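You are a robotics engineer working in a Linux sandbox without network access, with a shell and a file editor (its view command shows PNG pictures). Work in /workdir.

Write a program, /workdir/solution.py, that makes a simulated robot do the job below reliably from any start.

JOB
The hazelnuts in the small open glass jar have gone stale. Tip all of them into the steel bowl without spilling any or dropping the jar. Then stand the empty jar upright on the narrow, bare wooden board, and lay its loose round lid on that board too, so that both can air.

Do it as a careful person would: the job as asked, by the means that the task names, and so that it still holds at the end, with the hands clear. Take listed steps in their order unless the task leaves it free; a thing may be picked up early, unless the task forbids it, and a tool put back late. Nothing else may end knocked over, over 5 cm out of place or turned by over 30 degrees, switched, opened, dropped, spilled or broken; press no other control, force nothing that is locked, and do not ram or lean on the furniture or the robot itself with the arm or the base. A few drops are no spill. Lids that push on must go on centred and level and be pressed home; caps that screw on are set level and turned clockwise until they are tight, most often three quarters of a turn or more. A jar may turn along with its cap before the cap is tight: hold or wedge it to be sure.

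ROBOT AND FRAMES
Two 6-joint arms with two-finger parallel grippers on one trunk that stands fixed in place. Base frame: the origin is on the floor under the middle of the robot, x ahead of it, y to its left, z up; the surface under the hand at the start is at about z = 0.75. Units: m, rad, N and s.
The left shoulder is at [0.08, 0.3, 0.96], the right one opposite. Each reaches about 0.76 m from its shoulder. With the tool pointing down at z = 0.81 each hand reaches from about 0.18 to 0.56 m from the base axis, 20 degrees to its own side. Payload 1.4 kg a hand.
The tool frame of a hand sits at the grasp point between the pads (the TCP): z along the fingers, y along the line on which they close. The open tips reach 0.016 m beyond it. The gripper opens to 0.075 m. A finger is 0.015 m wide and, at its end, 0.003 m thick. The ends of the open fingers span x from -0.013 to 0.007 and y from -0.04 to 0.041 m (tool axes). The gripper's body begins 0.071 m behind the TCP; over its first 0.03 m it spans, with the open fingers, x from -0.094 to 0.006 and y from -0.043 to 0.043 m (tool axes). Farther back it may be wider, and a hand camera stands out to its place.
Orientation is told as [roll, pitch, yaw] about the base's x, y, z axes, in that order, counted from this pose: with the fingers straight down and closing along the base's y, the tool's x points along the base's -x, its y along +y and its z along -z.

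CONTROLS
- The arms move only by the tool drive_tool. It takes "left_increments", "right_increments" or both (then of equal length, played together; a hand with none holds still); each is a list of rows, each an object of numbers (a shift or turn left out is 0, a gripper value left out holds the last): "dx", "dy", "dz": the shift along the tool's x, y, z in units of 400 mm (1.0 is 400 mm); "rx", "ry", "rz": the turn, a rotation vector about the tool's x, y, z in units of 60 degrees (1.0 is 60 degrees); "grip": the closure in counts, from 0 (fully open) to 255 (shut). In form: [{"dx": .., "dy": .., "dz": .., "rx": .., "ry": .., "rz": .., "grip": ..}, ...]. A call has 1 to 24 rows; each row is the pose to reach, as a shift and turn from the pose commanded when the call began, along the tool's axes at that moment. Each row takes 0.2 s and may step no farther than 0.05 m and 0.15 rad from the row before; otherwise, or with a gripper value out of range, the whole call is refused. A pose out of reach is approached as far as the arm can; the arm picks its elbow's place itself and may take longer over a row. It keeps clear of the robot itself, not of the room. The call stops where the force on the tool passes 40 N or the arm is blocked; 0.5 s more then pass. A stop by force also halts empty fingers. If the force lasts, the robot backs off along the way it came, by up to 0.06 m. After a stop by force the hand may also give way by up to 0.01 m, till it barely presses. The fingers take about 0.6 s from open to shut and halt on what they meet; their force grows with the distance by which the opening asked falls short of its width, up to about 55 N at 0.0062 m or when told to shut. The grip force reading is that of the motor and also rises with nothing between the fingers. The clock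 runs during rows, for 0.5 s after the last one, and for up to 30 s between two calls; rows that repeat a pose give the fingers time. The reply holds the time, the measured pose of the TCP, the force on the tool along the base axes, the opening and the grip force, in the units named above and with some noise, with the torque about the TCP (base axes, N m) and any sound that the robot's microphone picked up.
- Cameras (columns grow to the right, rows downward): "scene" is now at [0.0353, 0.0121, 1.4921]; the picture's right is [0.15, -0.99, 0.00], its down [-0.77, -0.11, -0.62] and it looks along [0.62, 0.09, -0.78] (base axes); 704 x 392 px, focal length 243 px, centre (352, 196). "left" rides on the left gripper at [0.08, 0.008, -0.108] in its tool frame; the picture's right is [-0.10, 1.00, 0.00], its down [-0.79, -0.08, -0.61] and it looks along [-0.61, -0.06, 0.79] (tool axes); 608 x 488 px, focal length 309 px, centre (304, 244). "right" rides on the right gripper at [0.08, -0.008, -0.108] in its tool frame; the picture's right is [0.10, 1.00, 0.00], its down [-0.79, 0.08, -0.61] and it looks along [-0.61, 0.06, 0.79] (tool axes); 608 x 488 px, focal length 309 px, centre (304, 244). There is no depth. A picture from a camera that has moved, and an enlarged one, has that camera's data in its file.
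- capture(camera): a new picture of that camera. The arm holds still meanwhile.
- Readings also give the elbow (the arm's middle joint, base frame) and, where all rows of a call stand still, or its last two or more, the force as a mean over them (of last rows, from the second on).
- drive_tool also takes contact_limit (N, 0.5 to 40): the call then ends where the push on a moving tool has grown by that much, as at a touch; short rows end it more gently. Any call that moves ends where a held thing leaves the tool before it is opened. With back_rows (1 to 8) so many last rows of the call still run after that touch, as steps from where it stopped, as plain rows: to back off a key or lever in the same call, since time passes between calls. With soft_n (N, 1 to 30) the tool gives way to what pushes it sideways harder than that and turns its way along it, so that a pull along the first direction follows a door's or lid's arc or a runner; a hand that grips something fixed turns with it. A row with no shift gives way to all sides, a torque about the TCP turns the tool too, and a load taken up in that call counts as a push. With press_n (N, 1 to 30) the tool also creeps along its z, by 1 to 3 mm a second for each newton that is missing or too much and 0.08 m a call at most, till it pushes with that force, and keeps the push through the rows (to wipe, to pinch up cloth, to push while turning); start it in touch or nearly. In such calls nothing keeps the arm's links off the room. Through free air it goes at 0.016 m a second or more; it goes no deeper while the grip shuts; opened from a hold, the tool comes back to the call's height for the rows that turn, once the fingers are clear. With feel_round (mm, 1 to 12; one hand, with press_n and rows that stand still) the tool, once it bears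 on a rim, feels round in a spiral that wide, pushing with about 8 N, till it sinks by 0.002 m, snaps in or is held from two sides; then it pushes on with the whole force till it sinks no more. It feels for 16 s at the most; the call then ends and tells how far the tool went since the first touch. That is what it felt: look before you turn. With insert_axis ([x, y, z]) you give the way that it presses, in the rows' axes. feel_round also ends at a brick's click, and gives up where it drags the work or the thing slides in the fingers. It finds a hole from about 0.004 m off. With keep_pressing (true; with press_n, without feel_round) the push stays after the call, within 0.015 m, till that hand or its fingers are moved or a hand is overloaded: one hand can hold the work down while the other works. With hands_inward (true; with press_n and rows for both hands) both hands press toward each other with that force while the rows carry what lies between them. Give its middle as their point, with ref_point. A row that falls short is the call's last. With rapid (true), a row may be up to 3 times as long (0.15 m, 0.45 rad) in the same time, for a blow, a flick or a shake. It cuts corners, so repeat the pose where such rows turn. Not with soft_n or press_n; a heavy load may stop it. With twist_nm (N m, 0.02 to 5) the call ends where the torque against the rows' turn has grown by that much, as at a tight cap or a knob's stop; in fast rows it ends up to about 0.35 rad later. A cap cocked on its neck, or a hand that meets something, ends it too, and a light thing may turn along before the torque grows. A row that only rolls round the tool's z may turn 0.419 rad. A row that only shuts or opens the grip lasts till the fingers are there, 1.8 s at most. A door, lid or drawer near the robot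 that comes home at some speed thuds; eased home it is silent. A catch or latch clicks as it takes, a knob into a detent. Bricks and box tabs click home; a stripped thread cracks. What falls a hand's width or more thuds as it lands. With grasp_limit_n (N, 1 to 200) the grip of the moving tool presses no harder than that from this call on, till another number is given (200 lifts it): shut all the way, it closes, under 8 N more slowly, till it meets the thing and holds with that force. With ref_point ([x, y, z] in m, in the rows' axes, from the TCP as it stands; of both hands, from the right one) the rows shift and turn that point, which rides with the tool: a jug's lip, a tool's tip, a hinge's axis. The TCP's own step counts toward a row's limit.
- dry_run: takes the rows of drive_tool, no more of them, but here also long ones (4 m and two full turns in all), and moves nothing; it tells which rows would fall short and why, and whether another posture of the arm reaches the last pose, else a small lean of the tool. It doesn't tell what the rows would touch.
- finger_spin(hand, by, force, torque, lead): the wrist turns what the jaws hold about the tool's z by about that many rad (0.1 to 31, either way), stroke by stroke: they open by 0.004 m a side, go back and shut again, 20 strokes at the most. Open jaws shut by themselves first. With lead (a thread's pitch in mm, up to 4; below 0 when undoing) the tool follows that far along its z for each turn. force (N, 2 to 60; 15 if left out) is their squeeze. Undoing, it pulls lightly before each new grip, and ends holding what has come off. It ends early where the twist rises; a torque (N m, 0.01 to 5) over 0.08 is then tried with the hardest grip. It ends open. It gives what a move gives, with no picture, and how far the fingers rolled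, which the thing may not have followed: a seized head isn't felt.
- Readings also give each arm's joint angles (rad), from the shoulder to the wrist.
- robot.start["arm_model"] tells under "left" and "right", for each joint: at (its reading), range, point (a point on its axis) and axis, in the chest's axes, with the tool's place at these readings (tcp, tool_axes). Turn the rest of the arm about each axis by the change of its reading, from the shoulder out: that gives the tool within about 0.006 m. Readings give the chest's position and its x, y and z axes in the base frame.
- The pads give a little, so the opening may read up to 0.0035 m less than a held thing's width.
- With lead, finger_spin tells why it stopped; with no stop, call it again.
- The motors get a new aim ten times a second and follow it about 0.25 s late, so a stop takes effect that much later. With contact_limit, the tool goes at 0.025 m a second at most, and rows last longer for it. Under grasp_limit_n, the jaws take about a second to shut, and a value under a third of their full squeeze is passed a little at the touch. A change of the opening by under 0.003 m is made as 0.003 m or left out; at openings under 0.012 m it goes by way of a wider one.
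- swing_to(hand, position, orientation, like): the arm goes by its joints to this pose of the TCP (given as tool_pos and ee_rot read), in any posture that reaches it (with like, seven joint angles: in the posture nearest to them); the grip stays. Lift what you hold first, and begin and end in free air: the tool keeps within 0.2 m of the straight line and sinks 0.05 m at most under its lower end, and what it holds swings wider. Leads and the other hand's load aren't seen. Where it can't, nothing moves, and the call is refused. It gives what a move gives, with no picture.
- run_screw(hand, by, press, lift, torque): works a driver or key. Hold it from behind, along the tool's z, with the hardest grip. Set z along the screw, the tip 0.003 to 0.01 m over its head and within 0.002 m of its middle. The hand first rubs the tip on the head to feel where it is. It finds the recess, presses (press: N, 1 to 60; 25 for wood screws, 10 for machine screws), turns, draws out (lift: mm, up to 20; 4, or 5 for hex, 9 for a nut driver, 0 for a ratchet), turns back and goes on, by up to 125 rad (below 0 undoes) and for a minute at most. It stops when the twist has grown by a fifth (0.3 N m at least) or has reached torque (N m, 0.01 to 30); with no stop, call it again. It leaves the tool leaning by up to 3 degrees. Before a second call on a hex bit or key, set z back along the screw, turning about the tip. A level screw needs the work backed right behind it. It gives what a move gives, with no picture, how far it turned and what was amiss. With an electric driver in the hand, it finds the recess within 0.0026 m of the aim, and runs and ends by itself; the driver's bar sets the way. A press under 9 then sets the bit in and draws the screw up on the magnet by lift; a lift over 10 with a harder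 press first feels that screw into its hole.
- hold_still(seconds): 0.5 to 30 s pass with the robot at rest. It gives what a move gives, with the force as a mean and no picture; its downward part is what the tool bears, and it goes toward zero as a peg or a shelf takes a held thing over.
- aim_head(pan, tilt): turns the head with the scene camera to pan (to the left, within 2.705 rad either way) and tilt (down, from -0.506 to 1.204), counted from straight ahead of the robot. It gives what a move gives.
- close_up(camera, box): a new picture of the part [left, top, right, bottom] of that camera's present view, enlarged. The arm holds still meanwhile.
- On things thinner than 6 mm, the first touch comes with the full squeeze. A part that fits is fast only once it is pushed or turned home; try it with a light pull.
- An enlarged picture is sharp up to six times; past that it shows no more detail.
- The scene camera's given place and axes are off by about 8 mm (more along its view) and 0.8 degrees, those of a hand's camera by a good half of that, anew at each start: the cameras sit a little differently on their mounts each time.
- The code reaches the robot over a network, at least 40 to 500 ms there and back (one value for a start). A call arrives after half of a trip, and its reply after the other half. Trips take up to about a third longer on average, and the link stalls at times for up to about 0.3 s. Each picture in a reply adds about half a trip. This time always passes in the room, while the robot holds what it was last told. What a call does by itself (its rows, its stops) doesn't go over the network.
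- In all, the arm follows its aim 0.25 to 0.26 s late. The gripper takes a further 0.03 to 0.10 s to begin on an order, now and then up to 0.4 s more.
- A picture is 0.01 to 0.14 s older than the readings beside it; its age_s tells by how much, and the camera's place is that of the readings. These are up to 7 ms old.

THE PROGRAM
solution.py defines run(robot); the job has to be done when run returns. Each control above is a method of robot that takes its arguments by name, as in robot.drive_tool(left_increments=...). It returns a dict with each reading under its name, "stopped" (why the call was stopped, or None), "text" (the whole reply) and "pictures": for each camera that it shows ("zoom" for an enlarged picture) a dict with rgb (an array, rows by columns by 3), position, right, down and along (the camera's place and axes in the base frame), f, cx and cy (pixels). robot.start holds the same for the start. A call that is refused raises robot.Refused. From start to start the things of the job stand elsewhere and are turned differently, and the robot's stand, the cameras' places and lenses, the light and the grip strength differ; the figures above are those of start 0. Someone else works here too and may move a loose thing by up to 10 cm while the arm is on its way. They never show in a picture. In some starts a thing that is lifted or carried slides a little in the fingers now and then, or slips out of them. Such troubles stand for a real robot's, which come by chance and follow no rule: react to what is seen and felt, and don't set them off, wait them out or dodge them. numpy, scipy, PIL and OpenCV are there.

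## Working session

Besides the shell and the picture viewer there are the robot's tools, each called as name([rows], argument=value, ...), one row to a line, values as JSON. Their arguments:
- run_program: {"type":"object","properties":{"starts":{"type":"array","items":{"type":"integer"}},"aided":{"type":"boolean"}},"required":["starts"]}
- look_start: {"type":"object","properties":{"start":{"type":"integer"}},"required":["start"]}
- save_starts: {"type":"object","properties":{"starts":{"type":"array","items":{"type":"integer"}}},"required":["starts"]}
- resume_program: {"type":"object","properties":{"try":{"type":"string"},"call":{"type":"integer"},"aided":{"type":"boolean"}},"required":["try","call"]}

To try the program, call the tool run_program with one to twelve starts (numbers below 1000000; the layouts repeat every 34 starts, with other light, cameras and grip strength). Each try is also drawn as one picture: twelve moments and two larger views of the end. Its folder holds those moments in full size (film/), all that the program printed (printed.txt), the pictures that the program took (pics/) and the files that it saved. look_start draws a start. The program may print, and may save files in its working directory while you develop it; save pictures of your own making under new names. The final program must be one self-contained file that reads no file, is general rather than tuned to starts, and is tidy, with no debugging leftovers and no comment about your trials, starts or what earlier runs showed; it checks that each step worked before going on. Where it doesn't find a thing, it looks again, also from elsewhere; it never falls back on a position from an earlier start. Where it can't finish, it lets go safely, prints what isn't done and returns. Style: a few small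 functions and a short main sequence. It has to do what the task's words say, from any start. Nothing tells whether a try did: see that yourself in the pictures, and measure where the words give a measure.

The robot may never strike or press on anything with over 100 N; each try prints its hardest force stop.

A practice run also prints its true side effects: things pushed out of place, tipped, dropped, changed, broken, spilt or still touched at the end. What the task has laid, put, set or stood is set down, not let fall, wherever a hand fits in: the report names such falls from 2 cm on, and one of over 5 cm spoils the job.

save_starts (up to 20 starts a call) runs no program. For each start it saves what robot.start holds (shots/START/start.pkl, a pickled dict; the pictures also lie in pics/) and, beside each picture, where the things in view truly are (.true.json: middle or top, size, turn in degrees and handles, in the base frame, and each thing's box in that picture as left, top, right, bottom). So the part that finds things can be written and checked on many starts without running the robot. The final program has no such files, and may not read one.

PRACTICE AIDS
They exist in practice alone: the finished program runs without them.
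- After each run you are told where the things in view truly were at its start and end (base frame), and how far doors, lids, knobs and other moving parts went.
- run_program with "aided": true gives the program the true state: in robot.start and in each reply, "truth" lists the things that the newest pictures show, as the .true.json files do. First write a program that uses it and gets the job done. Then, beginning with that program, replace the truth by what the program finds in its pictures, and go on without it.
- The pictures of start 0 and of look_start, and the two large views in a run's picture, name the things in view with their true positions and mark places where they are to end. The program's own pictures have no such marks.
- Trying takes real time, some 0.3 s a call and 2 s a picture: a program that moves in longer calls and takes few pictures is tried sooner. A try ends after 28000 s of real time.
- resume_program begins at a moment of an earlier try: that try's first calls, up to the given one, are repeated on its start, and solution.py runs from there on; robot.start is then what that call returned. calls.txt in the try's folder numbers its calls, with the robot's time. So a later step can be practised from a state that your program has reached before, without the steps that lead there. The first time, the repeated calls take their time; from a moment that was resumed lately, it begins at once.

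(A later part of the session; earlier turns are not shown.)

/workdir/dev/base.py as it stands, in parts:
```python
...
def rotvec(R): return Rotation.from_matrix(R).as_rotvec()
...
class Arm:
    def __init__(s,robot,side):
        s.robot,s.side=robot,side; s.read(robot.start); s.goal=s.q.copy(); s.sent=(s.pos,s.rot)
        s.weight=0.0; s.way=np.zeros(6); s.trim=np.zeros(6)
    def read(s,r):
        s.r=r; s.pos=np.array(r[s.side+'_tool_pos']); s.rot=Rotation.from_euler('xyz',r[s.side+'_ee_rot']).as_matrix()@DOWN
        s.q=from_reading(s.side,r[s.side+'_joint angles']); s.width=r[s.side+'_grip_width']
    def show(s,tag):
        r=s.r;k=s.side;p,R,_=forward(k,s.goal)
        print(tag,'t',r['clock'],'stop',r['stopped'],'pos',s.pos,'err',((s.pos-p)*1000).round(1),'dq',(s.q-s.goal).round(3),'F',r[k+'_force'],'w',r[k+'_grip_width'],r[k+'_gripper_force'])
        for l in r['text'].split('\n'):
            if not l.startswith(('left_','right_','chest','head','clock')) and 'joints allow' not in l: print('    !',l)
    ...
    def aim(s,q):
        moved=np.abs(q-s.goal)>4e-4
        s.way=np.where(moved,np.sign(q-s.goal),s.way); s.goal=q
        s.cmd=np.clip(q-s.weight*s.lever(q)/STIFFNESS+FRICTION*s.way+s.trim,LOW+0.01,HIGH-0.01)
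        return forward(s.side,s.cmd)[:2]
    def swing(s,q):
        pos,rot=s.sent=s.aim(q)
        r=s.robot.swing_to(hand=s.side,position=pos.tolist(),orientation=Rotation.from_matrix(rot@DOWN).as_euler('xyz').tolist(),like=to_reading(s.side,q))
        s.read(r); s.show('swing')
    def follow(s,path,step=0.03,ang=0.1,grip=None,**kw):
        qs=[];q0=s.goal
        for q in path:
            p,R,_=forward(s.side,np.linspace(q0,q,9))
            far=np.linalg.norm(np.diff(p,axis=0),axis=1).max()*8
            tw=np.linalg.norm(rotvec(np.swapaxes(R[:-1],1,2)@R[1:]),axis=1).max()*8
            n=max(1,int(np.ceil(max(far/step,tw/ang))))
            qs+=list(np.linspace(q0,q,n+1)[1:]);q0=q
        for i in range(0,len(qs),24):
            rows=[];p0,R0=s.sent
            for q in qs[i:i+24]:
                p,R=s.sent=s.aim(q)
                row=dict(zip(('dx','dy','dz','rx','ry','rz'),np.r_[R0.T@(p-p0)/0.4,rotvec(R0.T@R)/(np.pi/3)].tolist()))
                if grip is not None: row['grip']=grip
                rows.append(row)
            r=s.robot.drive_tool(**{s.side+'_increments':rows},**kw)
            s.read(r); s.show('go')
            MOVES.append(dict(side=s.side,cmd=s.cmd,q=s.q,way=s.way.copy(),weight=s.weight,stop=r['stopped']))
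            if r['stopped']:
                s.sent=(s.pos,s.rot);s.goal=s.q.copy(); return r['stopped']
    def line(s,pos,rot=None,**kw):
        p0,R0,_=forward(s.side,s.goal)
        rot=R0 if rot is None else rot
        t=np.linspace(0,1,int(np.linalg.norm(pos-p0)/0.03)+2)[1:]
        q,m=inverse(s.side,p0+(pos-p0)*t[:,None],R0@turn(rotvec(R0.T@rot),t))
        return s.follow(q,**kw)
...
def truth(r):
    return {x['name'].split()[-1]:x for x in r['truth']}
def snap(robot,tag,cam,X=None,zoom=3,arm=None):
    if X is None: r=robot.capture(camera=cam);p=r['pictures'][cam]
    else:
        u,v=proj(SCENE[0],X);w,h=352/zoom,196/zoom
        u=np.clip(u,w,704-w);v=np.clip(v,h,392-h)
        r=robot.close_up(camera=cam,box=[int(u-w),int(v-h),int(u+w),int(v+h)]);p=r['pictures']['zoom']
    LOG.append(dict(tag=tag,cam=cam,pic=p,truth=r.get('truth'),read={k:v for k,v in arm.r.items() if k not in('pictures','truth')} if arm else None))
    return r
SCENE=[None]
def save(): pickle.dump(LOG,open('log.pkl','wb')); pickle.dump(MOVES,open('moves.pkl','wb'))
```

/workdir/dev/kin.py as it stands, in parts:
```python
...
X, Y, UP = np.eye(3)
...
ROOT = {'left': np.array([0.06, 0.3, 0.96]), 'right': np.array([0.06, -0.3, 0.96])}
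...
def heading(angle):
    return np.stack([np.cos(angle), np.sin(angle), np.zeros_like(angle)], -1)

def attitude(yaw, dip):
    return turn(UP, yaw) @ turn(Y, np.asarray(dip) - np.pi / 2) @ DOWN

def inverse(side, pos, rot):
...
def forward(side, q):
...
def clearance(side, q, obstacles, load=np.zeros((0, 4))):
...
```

resume_program(try="006_start11", call=17, aided=true)

```text
start 11: the program crashed; ended at 27 s after 9 calls; force stops 0; side effects: shelf jar is still touched; picture: runs/007_start11/film.png
truly, at the start (base frame, m): hazelnuts jar middle [0.371, 0.025, 0.807], turned -165.0 degrees; mixing bowl middle [0.687, 0.061, 0.801], turned -28.0 degrees; serving board middle [0.506, -0.201, 0.756], turned -90.0 degrees; lid middle [0.264, -0.052, 0.757], turned 135.0 degrees
truly, at the end (base frame, m): hazelnuts jar middle [0.373, 0.022, 0.807], turned -165.0 degrees; mixing bowl middle [0.687, 0.061, 0.801], turned -28.0 degrees; serving board middle [0.506, -0.201, 0.756], turned -90.0 degrees; lid middle [0.264, -0.052, 0.757], turned 135.0 degrees
go t 22.5 stop None pos [0.374  0.0218 0.8957] err [1.  0.3 5.7] dq [ 0.    -0.012 -0.001  0.004 -0.008 -0.004] F [-1.0, 4.0, -0.6] w 0.0749 0.1
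go t 23.3 stop None pos [0.3753 0.0198 0.8911] err [ 2.3 -1.7  1.1] dq [ 0.002  0.001 -0.004 -0.015 -0.006  0.002] F [0.3, 0.5, 1.9] w 0.0749 0.0
go t 25.8 stop None pos [0.3755 0.0184 0.8158] err [ 2.5 -3.1  0.8] dq [ 0.002  0.005 -0.012 -0.008 -0.006  0.   ] F [-0.6, 0.0, 1.7] w 0.0749 0.0
go t 27.3 stop None pos [0.3758 0.0199 0.8153] err [ 2.8 -1.6  0.3] dq [ 0.002  0.006 -0.01  -0.005 -0.006  0.002] F [-1.4, 3.0, 1.6] w 0.0655 50.8
Traceback (most recent call last):
  File "solution.py", line 200, in run
    L.line(g+UP*0.14,G);snap(robot,'lift','left',arm=L)
    ~~~~~~^^^^^^^^^^^^^
  File "solution.py", line 171, in line
    return s.follow(q,**kw)
           ~~~~~~~~^^^^^^^^
  File "solution.py", line 161, in follow
    r=s.robot.drive_tool(**{s.side+'_increments':rows},**kw)
Refused: row 1 steps farther than a row can; nothing moved
```

```bash
cd /workdir; head -32 runs/007*/printed.txt | cut -c1-200; python3 dev/sheet.py 007 4 2000
```

```text
go t 22.5 stop None pos [0.374  0.0218 0.8957] err [1.  0.3 5.7] dq [ 0.    -0.012 -0.001  0.004 -0.008 -0.004] F [-1.0, 4.0, -0.6] w 0.0749 0.1
go t 23.3 stop None pos [0.3753 0.0198 0.8911] err [ 2.3 -1.7  1.1] dq [ 0.002  0.001 -0.004 -0.015 -0.006  0.002] F [0.3, 0.5, 1.9] w 0.0749 0.0
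go t 25.8 stop None pos [0.3755 0.0184 0.8158] err [ 2.5 -3.1  0.8] dq [ 0.002  0.005 -0.012 -0.008 -0.006  0.   ] F [-0.6, 0.0, 1.7] w 0.0749 0.0
go t 27.3 stop None pos [0.3758 0.0199 0.8153] err [ 2.8 -1.6  0.3] dq [ 0.002  0.006 -0.01  -0.005 -0.006  0.002] F [-1.4, 3.0, 1.6] w 0.0655 50.8
Traceback (most recent call last):
  File "solution.py", line 200, in run
    L.line(g+UP*0.14,G);snap(robot,'lift','left',arm=L)
    ~~~~~~^^^^^^^^^^^^^
  File "solution.py", line 171, in line
    return s.follow(q,**kw)
           ~~~~~~~~^^^^^^^^
  File "solution.py", line 161, in follow
    r=s.robot.drive_tool(**{s.side+'_increments':rows},**kw)
Refused: row 1 steps farther than a row can; nothing movedTraceback (most recent call last):
  File "/workdir/dev/sheet.py", line 13, in <module>
    L=pickle.load(open(glob.glob(f'runs/{sys.argv[1]}*/log.pkl')[0],'rb'))
                       ~~~~~~~~~~~~~~~~~~~~~~~~~~~~~~~~~~~~~~~~~^^^
IndexError: list index out of range
```

View /workdir/view/a.png

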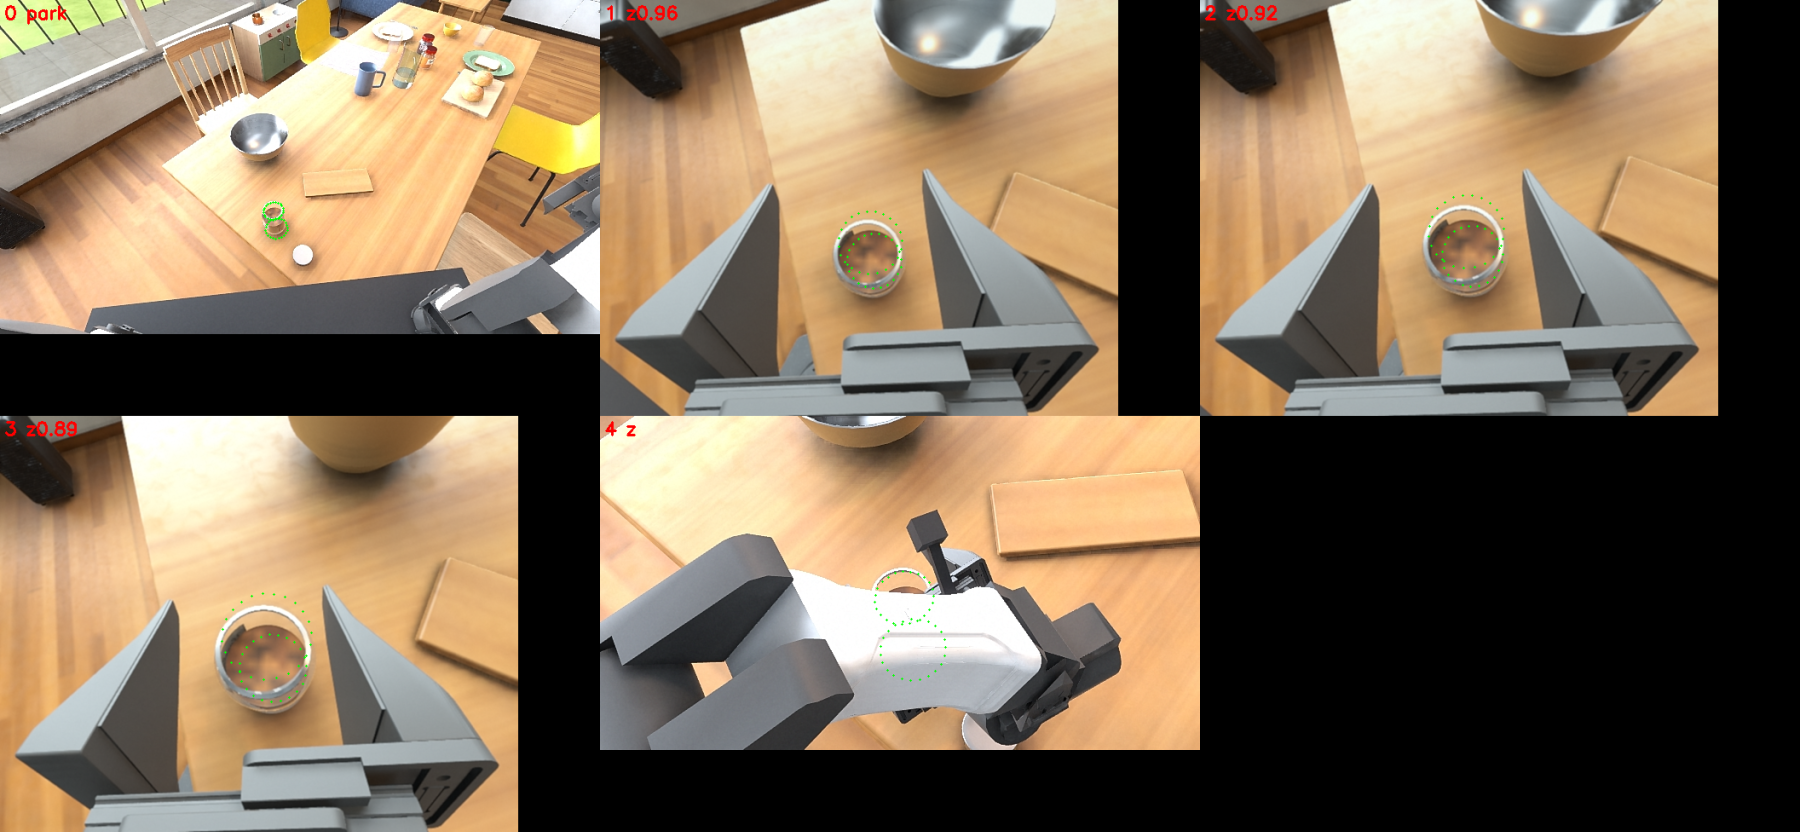

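```bash
cd /workdir; python3 - <<'EOF'
s=open('dev/base.py').read()
a=s.index('    def follow(');b=s.index('    def line(')
s=s[:a]+'''    def split(s,q0,path,step,ang):
        qs=[]
        for q in path:
            p,R,_=forward(s.side,np.linspace(q0,q,9))
            far=np.linalg.norm(np.diff(p,axis=0),axis=1).max()*8
            tw=np.linalg.norm(rotvec(np.swapaxes(R[:-1],1,2)@R[1:]),axis=1).max()*8
            n=max(1,int(np.ceil(max(far/step,tw/ang))))
            qs+=list(np.linspace(q0,q,n+1)[1:]);q0=q
        return qs
    def follow(s,path,step=0.03,ang=0.1,grip=None,**kw):
        c0=s.cmd;cm=[]
        for q in s.split(s.goal,path,step,ang): s.aim(q);cm.append(s.cmd)
        cm=s.split(c0,cm,0.045,0.14)
        for i in range(0,len(cm),24):
            p0,R0,_=forward(s.side,c0);rows=[]
            for c0 in cm[i:i+24]:
                p,R,_=forward(s.side,c0)
                row=dict(zip(('dx','dy','dz','rx','ry','rz'),np.r_[R0.T@(p-p0)/0.4,rotvec(R0.T@R)/(np.pi/3)].tolist()))
                if grip is not None: row['grip']=grip
                rows.append(row)
            r=s.robot.drive_tool(**{s.side+'_increments':rows},**kw)
            s.read(r)
            if r['stopped']:
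                s.show('go');s.cmd=s.q.copy();s.goal=s.q.copy(); return r['stopped']
        s.show('go')
        MOVES.append(dict(side=s.side,cmd=s.cmd,q=s.q,way=s.way.copy(),weight=s.weight))
'''+s[b:]
s=s.replace("s.sent=(s.pos,s.rot)\n        s.weight","s.cmd=s.q.copy()\n        s.weight").replace("pos,rot=s.sent=s.aim(q)","pos,rot=s.aim(q)")
open('dev/base.py','w').write(s)
EOF
cat > dev/tail.py <<'EOF'

_run=run
def run(robot):
    try: _run(robot)
    finally: save()
EOF
cat > dev/mk.sh <<'EOF'
#!/bin/bash
cd /workdir; cat dev/kin.py dev/base.py dev/$1.py dev/tail.py > solution.py
EOF
dev/mk.sh e4
```

```text
(no output)
```

resume_program(try="006_start11", call=17, aided=true)

```text
start 11: the program ran to its end; ended at 73 s after 51 calls; force stops 0; side effects: shelf jar tipped; shelf jar is still touched; picture: runs/008_start11/film.png
truly, at the start (base frame, m): hazelnuts jar middle [0.371, 0.025, 0.807], turned -165.0 degrees; mixing bowl middle [0.687, 0.061, 0.801], turned -28.0 degrees; serving board middle [0.506, -0.201, 0.756], turned -90.0 degrees; lid middle [0.264, -0.052, 0.757], turned 135.0 degrees
truly, at the end (base frame, m): hazelnuts jar middle [0.694, -0.019, 0.936], turned -176.0 degrees; mixing bowl middle [0.687, 0.061, 0.801], turned -28.0 degrees; serving board middle [0.506, -0.201, 0.756], turned -90.0 degrees; lid middle [0.264, -0.052, 0.757], turned 135.0 degrees
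1 -0.0064  0.9196] err [-2.1  0.9 -2.2] dq [-0.002 -0.004  0.022 -0.018 -0.001  0.018] F [10.6, -6.1, -8.9] w 0.0655 51.0
{'name': 'hazelnuts jar', 'centre': [0.688, -0.014, 0.909], 'size': [0.068, 0.068, 0.114], 'yaw': -176.0, 'tilt': 99, 'foot_top_z': [0.862, 0.955]}
go t 46.3 stop None pos [0.7002 0.0025 0.9228] err [-1.6  1.   6.8] dq [-0.001 -0.019  0.022 -0.015  0.002  0.019] F [-7.0, 3.7, -4.1] w 0.0655 50.8
{'name': 'hazelnuts jar', 'centre': [0.697, -0.006, 0.916], 'size': [0.068, 0.068, 0.114], 'yaw': -172.0, 'tilt': 109, 'foot_top_z': [0.858, 0.974]}
go t 49.5 stop None pos [0.7062 0.0146 0.9432] err [-0.3  1.9  5. ] dq [ 0.003 -0.01   0.017 -0.024  0.006  0.019] F [9.1, -4.3, -6.2] w 0.0655 51.0
{'name': 'hazelnuts jar', 'centre': [0.705, 0.008, 0.936], 'size': [0.068, 0.068, 0.114], 'yaw': -166.0, 'tilt': 119, 'foot_top_z': [0.872, 1.0]}
go t 52.7 stop None pos [0.707  0.0259 0.9617] err [-0.6  0.6  6.3] dq [ 0.    -0.009  0.015 -0.028  0.008  0.019] F [7.4, -3.2, -5.3] w 0.0655 51.2
{'name': 'hazelnuts jar', 'centre': [0.706, 0.018, 0.956], 'size': [0.068, 0.068, 0.114], 'yaw': -166.0, 'tilt': 130, 'foot_top_z': [0.886, 1.027]}
go t 55.9 stop None pos [0.7045 0.0385 0.9811] err [-0.5  0.5  8.7] dq [ 0.    -0.008  0.013 -0.035  0.005  0.019] F [4.5, -2.1, -6.8] w 0.0655 51.1
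{'name': 'hazelnuts jar', 'centre': [0.704, 0.032, 0.977], 'size': [0.068, 0.068, 0.114], 'yaw': -167.0, 'tilt': 140, 'foot_top_z': [0.904, 1.051]}
go t 58.9 stop None pos [0.6963 0.0491 0.9979] err [-2.4 -0.6  9.2] dq [-0.002 -0.009  0.016 -0.038  0.007  0.017] F [7.6, -3.6, -3.5] w 0.0655 51.1
{'name': 'hazelnuts jar', 'centre': [0.696, 0.044, 0.995], 'size': [0.068, 0.068, 0.114], 'yaw': -170.0, 'tilt': 151, 'foot_top_z': [0.922, 1.068]}
go t 61.9 stop None pos [0.6855 0.0585 1.0151] err [-3.7 -0.9 11.4] dq [-0.003 -0.016  0.014 -0.033  0.002  0.013] F [3.2, -0.3, -3.1] w 0.0655 50.8
{'name': 'hazelnuts jar', 'centre': [0.686, 0.056, 1.014], 'size': [0.068, 0.068, 0.114], 'yaw': -171.0, 'tilt': 161, 'foot_top_z': [0.945, 1.083]}
go t 64.7 stop None pos [0.6732 0.0658 1.0326] err [-3.7  1.1 16.2] dq [ 0.    -0.017  0.006 -0.039  0.011  0.012] F [0.3, 0.1, -0.5] w 0.0655 51.3
{'name': 'hazelnuts jar', 'centre': [0.674, 0.064, 1.032], 'size': [0.068, 0.068, 0.114], 'yaw': -173.0, 'tilt': 172, 'foot_top_z': [0.969, 1.095]}
go t 73.0 stop None pos [ 0.697  -0.0136  0.9503] err [ 2.   1.1 17.2] dq [ 0.004 -0.026  0.021 -0.039  0.001  0.014] F [-11.4, 7.7, -2.6] w 0.0655 51.1
```

```bash
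cd /workdir; head -24 runs/008*/printed.txt | cut -c1-200; python3 dev/sheet.py 008 4 2000
```

```text
go t 22.5 stop None pos [0.3734 0.0214 0.8946] err [ 0.4 -0.1  4.6] dq [ 0.    -0.005 -0.009  0.017 -0.005 -0.009] F [-1.3, 6.2, 1.5] w 0.0749 0.1
go t 23.3 stop None pos [0.373 0.022 0.89 ] err [0.  0.5 0. ] dq [-0.001 -0.001  0.003 -0.004 -0.003 -0.007] F [0.7, -1.2, 1.8] w 0.0749 0.0
go t 25.8 stop None pos [0.3745 0.0194 0.8157] err [ 1.5 -2.1  0.7] dq [ 0.     0.001 -0.003 -0.012 -0.003 -0.002] F [-1.2, 2.8, 2.3] w 0.0749 0.0
go t 27.3 stop None pos [0.3743 0.0199 0.8158] err [ 1.3 -1.6  0.8] dq [ 0.     0.001 -0.003 -0.008 -0.005 -0.002] F [-1.7, -0.6, 1.3] w 0.0655 50.9
go t 29.2 stop None pos [0.374  0.0227 0.9557] err [1.  1.2 0.7] dq [ 0.002 -0.007  0.013 -0.017 -0.008  0.01 ] F [-0.4, -1.2, -6.1] w 0.0655 51.3
[[-0.5709  1.0769  0.962   0.0091 -0.2218  1.806 ]
 [-0.5589  1.0638  1.0675 -0.1692 -0.1534  1.6848]
 [-0.545   1.0472  1.1536 -0.3299 -0.0934  1.5586]
 [-0.5293  1.035   1.2294 -0.4891 -0.0433  1.4268]
 [-0.4992  1.0149  1.2502 -0.4776  0.0448  1.2179]
 [-0.4863  1.0372  1.2008 -0.4579  0.0032  0.9833]
 [-0.4931  1.0276  1.2235 -0.5887 -0.1231  0.8415]
 [-0.4734  0.9829  1.2573 -0.6235 -0.1489  0.642 ]
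 [-0.4541  0.937   1.3325 -0.7287 -0.1687  0.4681]
 [-0.4396  0.9034  1.4263 -0.8942 -0.1905  0.3268]
 [-0.4326  0.8967  1.511  -1.1048 -0.2163  0.2258]
 [-0.4383  0.9255  1.5605 -1.3347 -0.2569  0.1521]]
[np.float64(0.122), np.float64(0.103), np.float64(0.088), np.float64(0.077), np.float64(0.071), np.float64(0.047), np.float64(0.024), np.float64(0.008), np.float64(0.007), np.float64(0.022)]
go t 32.5 stop None pos [ 0.6931 -0.0122  0.9439] err [-1.9  2.5 10.8] dq [ 0.002 -0.033  0.038 -0.021 -0.001  0.016] F [-15.1, 9.9, -2.2] w 0.0655 51.4
go t 34.2 stop None pos [ 0.6942 -0.0155  0.9319] err [-0.9  0.8  6.9] dq [-0.    -0.019  0.023 -0.016  0.     0.022] F [11.3, -7.8, -5.5] w 0.0655 51.0
go t 37.0 stop None pos [ 0.693  -0.0156  0.9238] err [-2.1  0.  -2.2] dq [-0.003 -0.003  0.019 -0.014 -0.006  0.026] F [7.8, -5.4, -5.9] w 0.0655 51.0
go t 39.9 stop None pos [ 0.6926 -0.0121  0.9283] err [-2.1  0.5 -1.4] dq [-0.003 -0.005  0.015 -0.005 -0.007  0.018] F [9.3, -4.2, -6.4] w 0.0655 50.8
{'name': 'hazelnuts jar', 'centre': [0.688, -0.021, 0.915], 'size': [0.068, 0.068, 0.114], 'yaw': -175.0, 'tilt': 88, 'foot_top_z': [0.879, 0.951]}
go t 43.0 stop None pos [ 0.6921 -0.0064  0.9196] err [-2.1  0.9 -2.2] dq [-0.002 -0.004  0.022 -0.018 -0.001  0.018] F [10.6, -6.1, -8.9] w 0.0655 51.0
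```

View /workdir/view/a.png

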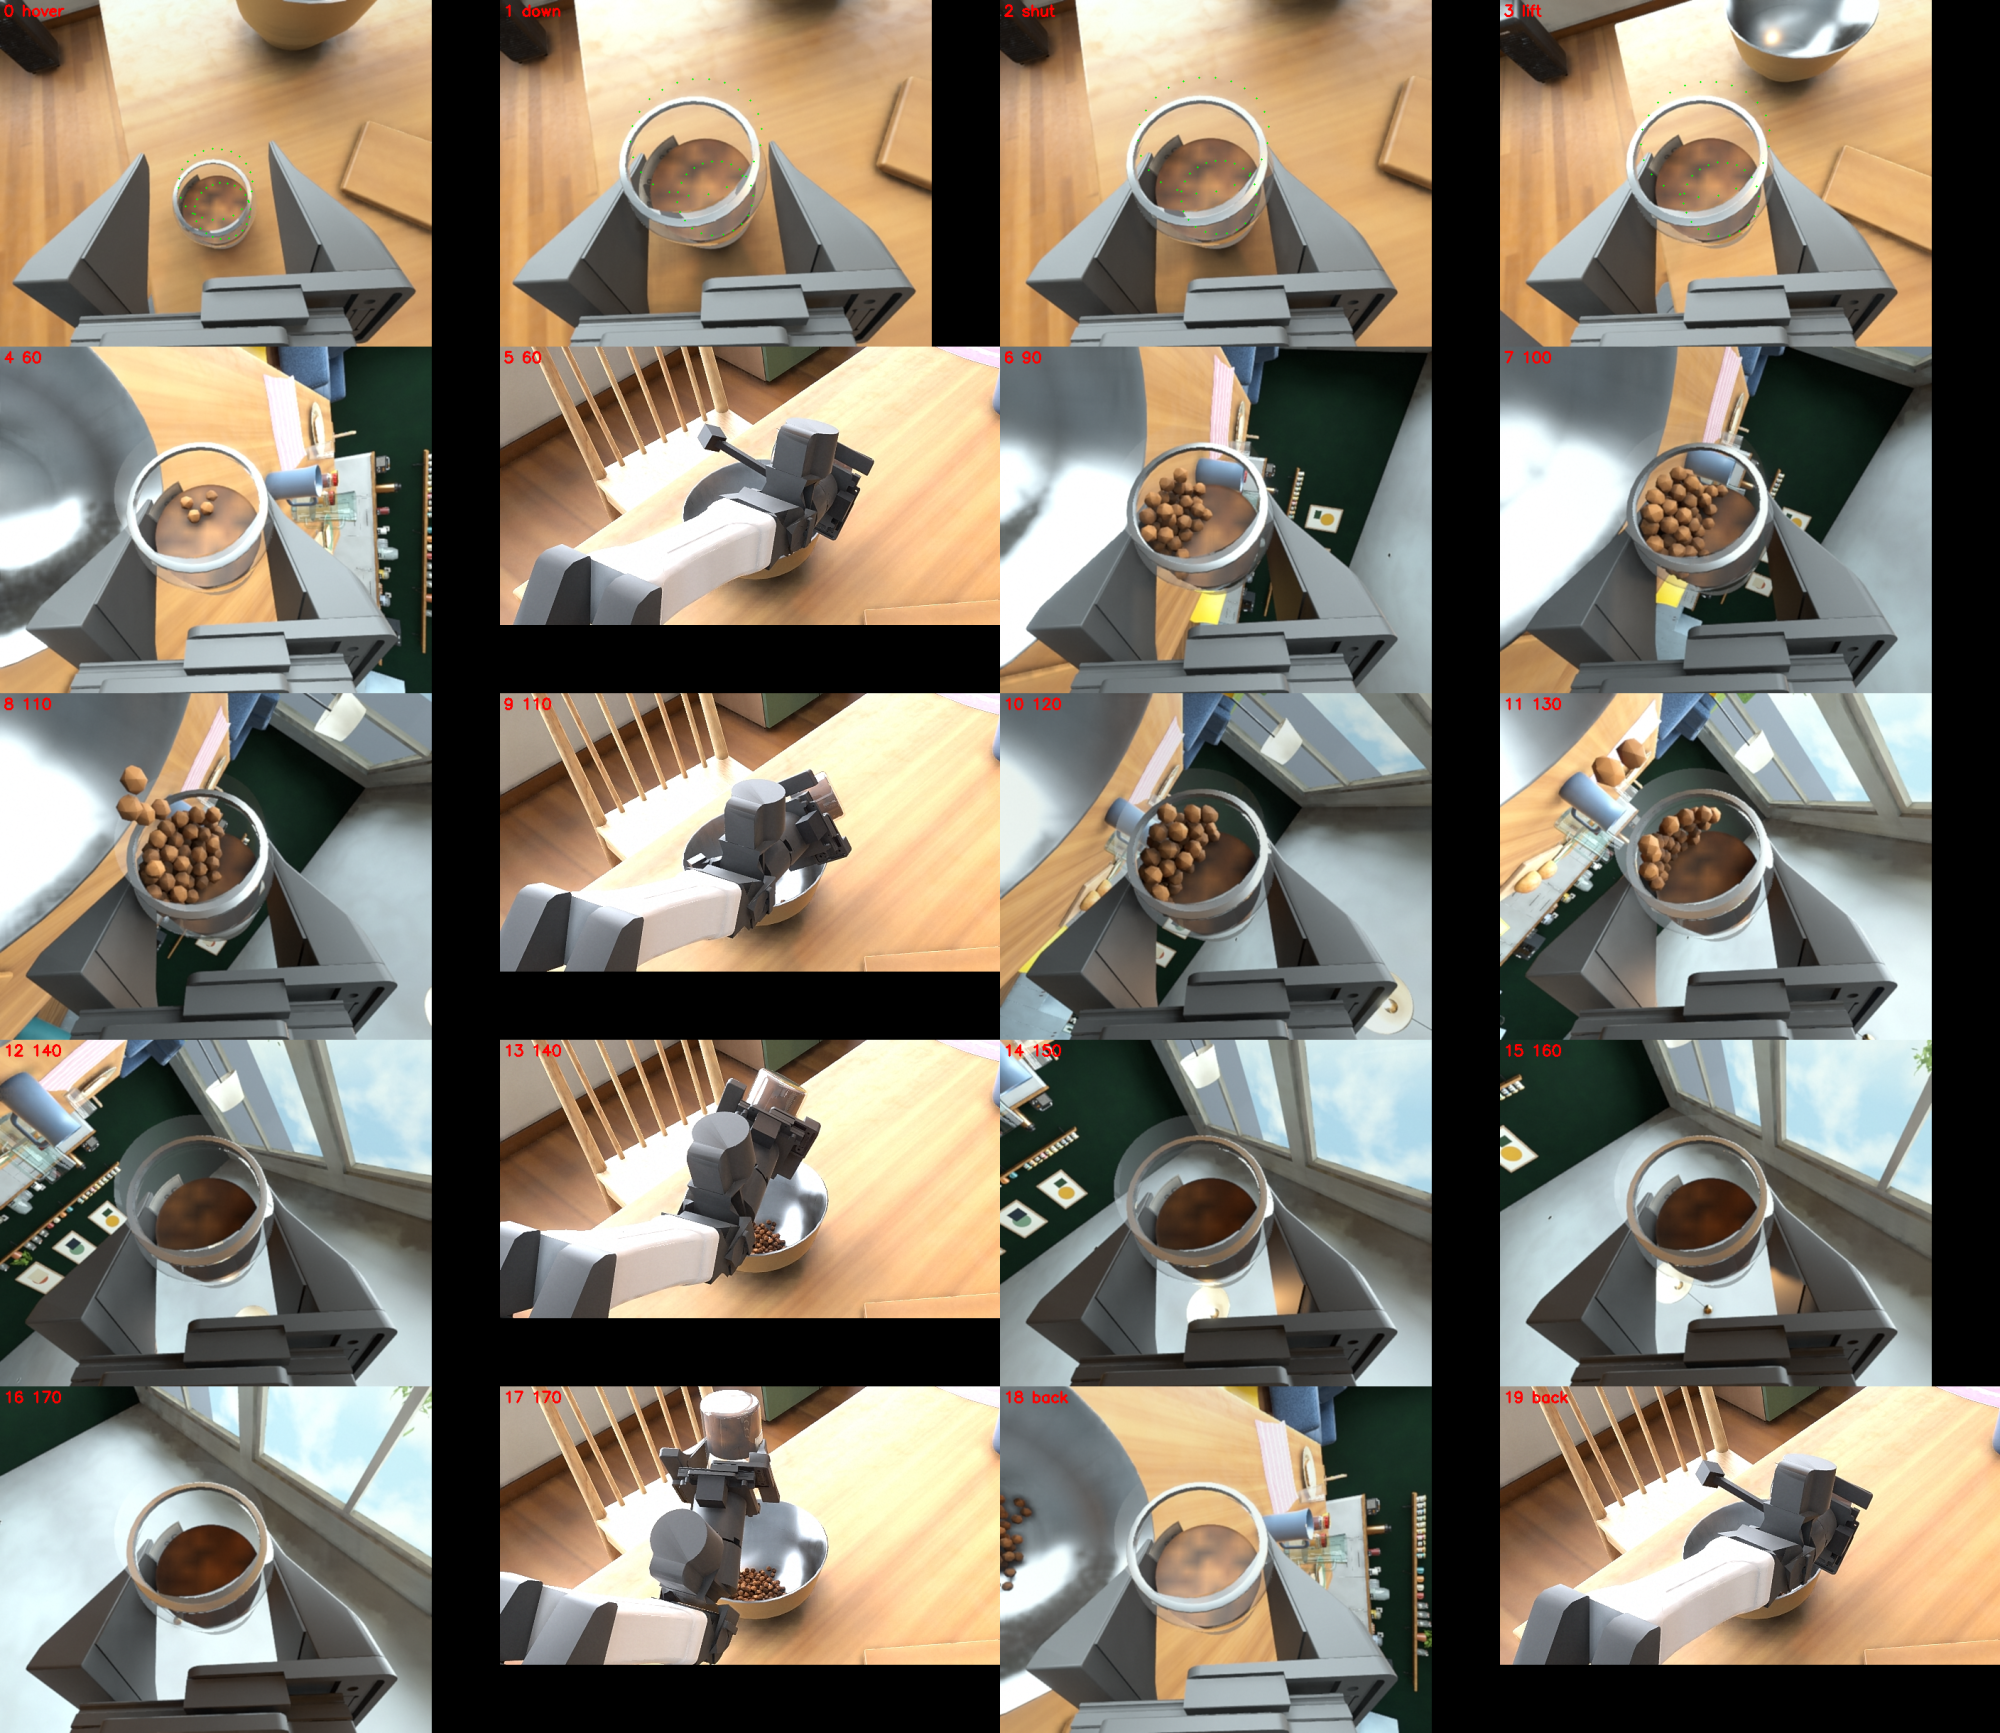

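```bash
cd /workdir; cat > dev/e5.py <<'EOF'
def best_yaw(side,xy,z0,z1,dip,obst):
    yaws=np.radians(np.arange(0,360,3));G=attitude(yaws,dip+0*yaws)
    q,m=inverse(side,np.r_[xy,z0],G);q2,m2=inverse(side,np.r_[xy,z1],G);m=np.minimum(m,m2)
    c=clearance(side,q2,obst)
    sc=np.where(c>0.015,np.minimum(m,0.5)-0.1*np.abs(q[:,4]),-9);i=np.argmax(sc)
    return (G[i],yaws[i]) if m[i]>0.05 and sc[i]>-1 else (None,None)
def run(robot):
    T=truth(robot.start)
    L,R=Arm(robot,'left'),Arm(robot,'right')
    j,b,l,d=[np.array(T[k]['centre']) for k in ('jar','bowl','lid','board')]
    park={A:np.array([1.2*(1 if A is L else -1),-0.45,1.9,1.0,0,0]) for A in (L,R)}
    for A in (R,L):
        A.line(A.pos+UP*0.07);A.follow([park[A]],step=0.04,ang=0.12)
    robot.aim_head(pan=0.0,tilt=1.0)
    p=SCENE[0]=snap(robot,'base','scene',arm=L)['pictures']['scene']
    snap(robot,'over','scene',np.array([0.5,0,0.75]),460/p['f'],L)
    for n,X,f in (('jar',j,1400),('lid',l,1400),('bowl',b,1100),('board',d,1100)):
        snap(robot,n,'scene',X,f/p['f'],L)
    obst=[(*b[:2],0.1,0.851)]
    def transit(A,pos,G):
        q=inverse(A.side,pos,G)[0]
        for lift in (0,0.04,0.08,0.12,0.16):
            p0,R0,_=forward(A.side,A.goal)
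            qa=inverse(A.side,np.r_[p0[:2],max(p0[2],0.93+lift)],R0)[0];qb=inverse(A.side,np.r_[pos[:2],max(pos[2],0.93+lift)],G)[0]
            if clearance(A.side,np.linspace(qa,qb,20),obst+[(*j[:2],0.034,0.864)]).min()>0.02: break
        A.follow([qa,qb,q],step=0.04,ang=0.12)
    dip=np.radians(48 if d[0]>0.6 else 70)
    G,yaw=best_yaw('right',l[:2],0.77,0.86,dip,obst+[(*j[:2],0.034,0.864)])
    if G is not None:
        transit(R,np.r_[l[:2],0.86],G);snap(robot,'lid0','right',arm=R)
        if clearance('right',inverse('right',np.r_[l[:2],0.81],G)[0],obst+[(*j[:2],0.034,0.864)])>0.012:
            R.line(np.r_[l[:2],0.81],G);snap(robot,'lid1','right',arm=R)
    G,yaw=best_yaw('right',j[:2],0.82,0.94,np.radians(30),obst)
    if G is not None:
        transit(R,np.r_[j[:2],0.94]-heading(yaw)*0.03,G);snap(robot,'down0','right',arm=R)
        R.line(np.r_[j[:2],0.90],G);snap(robot,'down1','right',arm=R)
    tw=d[:2]-ROOT['right'][:2];far=np.linalg.norm(tw);yaw=np.arctan2(tw[1],tw[0])
    xy=ROOT['right'][:2]+tw/far*min(far-0.03,0.64)
    transit(R,np.r_[xy,0.93],attitude(yaw,np.radians(45)));snap(robot,'board','right',arm=R)
    for A in (L,R):
        G,yaw=best_yaw(A.side,j[:2],0.82,0.95,np.radians(147),obst)
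        if G is not None:
            if A is L: transit(R,*forward('right',park[R])[:2])
            transit(A,np.r_[j[:2],0.95],G);snap(robot,'up0',A.side,arm=A)
            A.line(np.r_[j[:2],0.895],G);snap(robot,'up1',A.side,arm=A)
            break
EOF
dev/mk.sh e5
```

```text
(no output)
```

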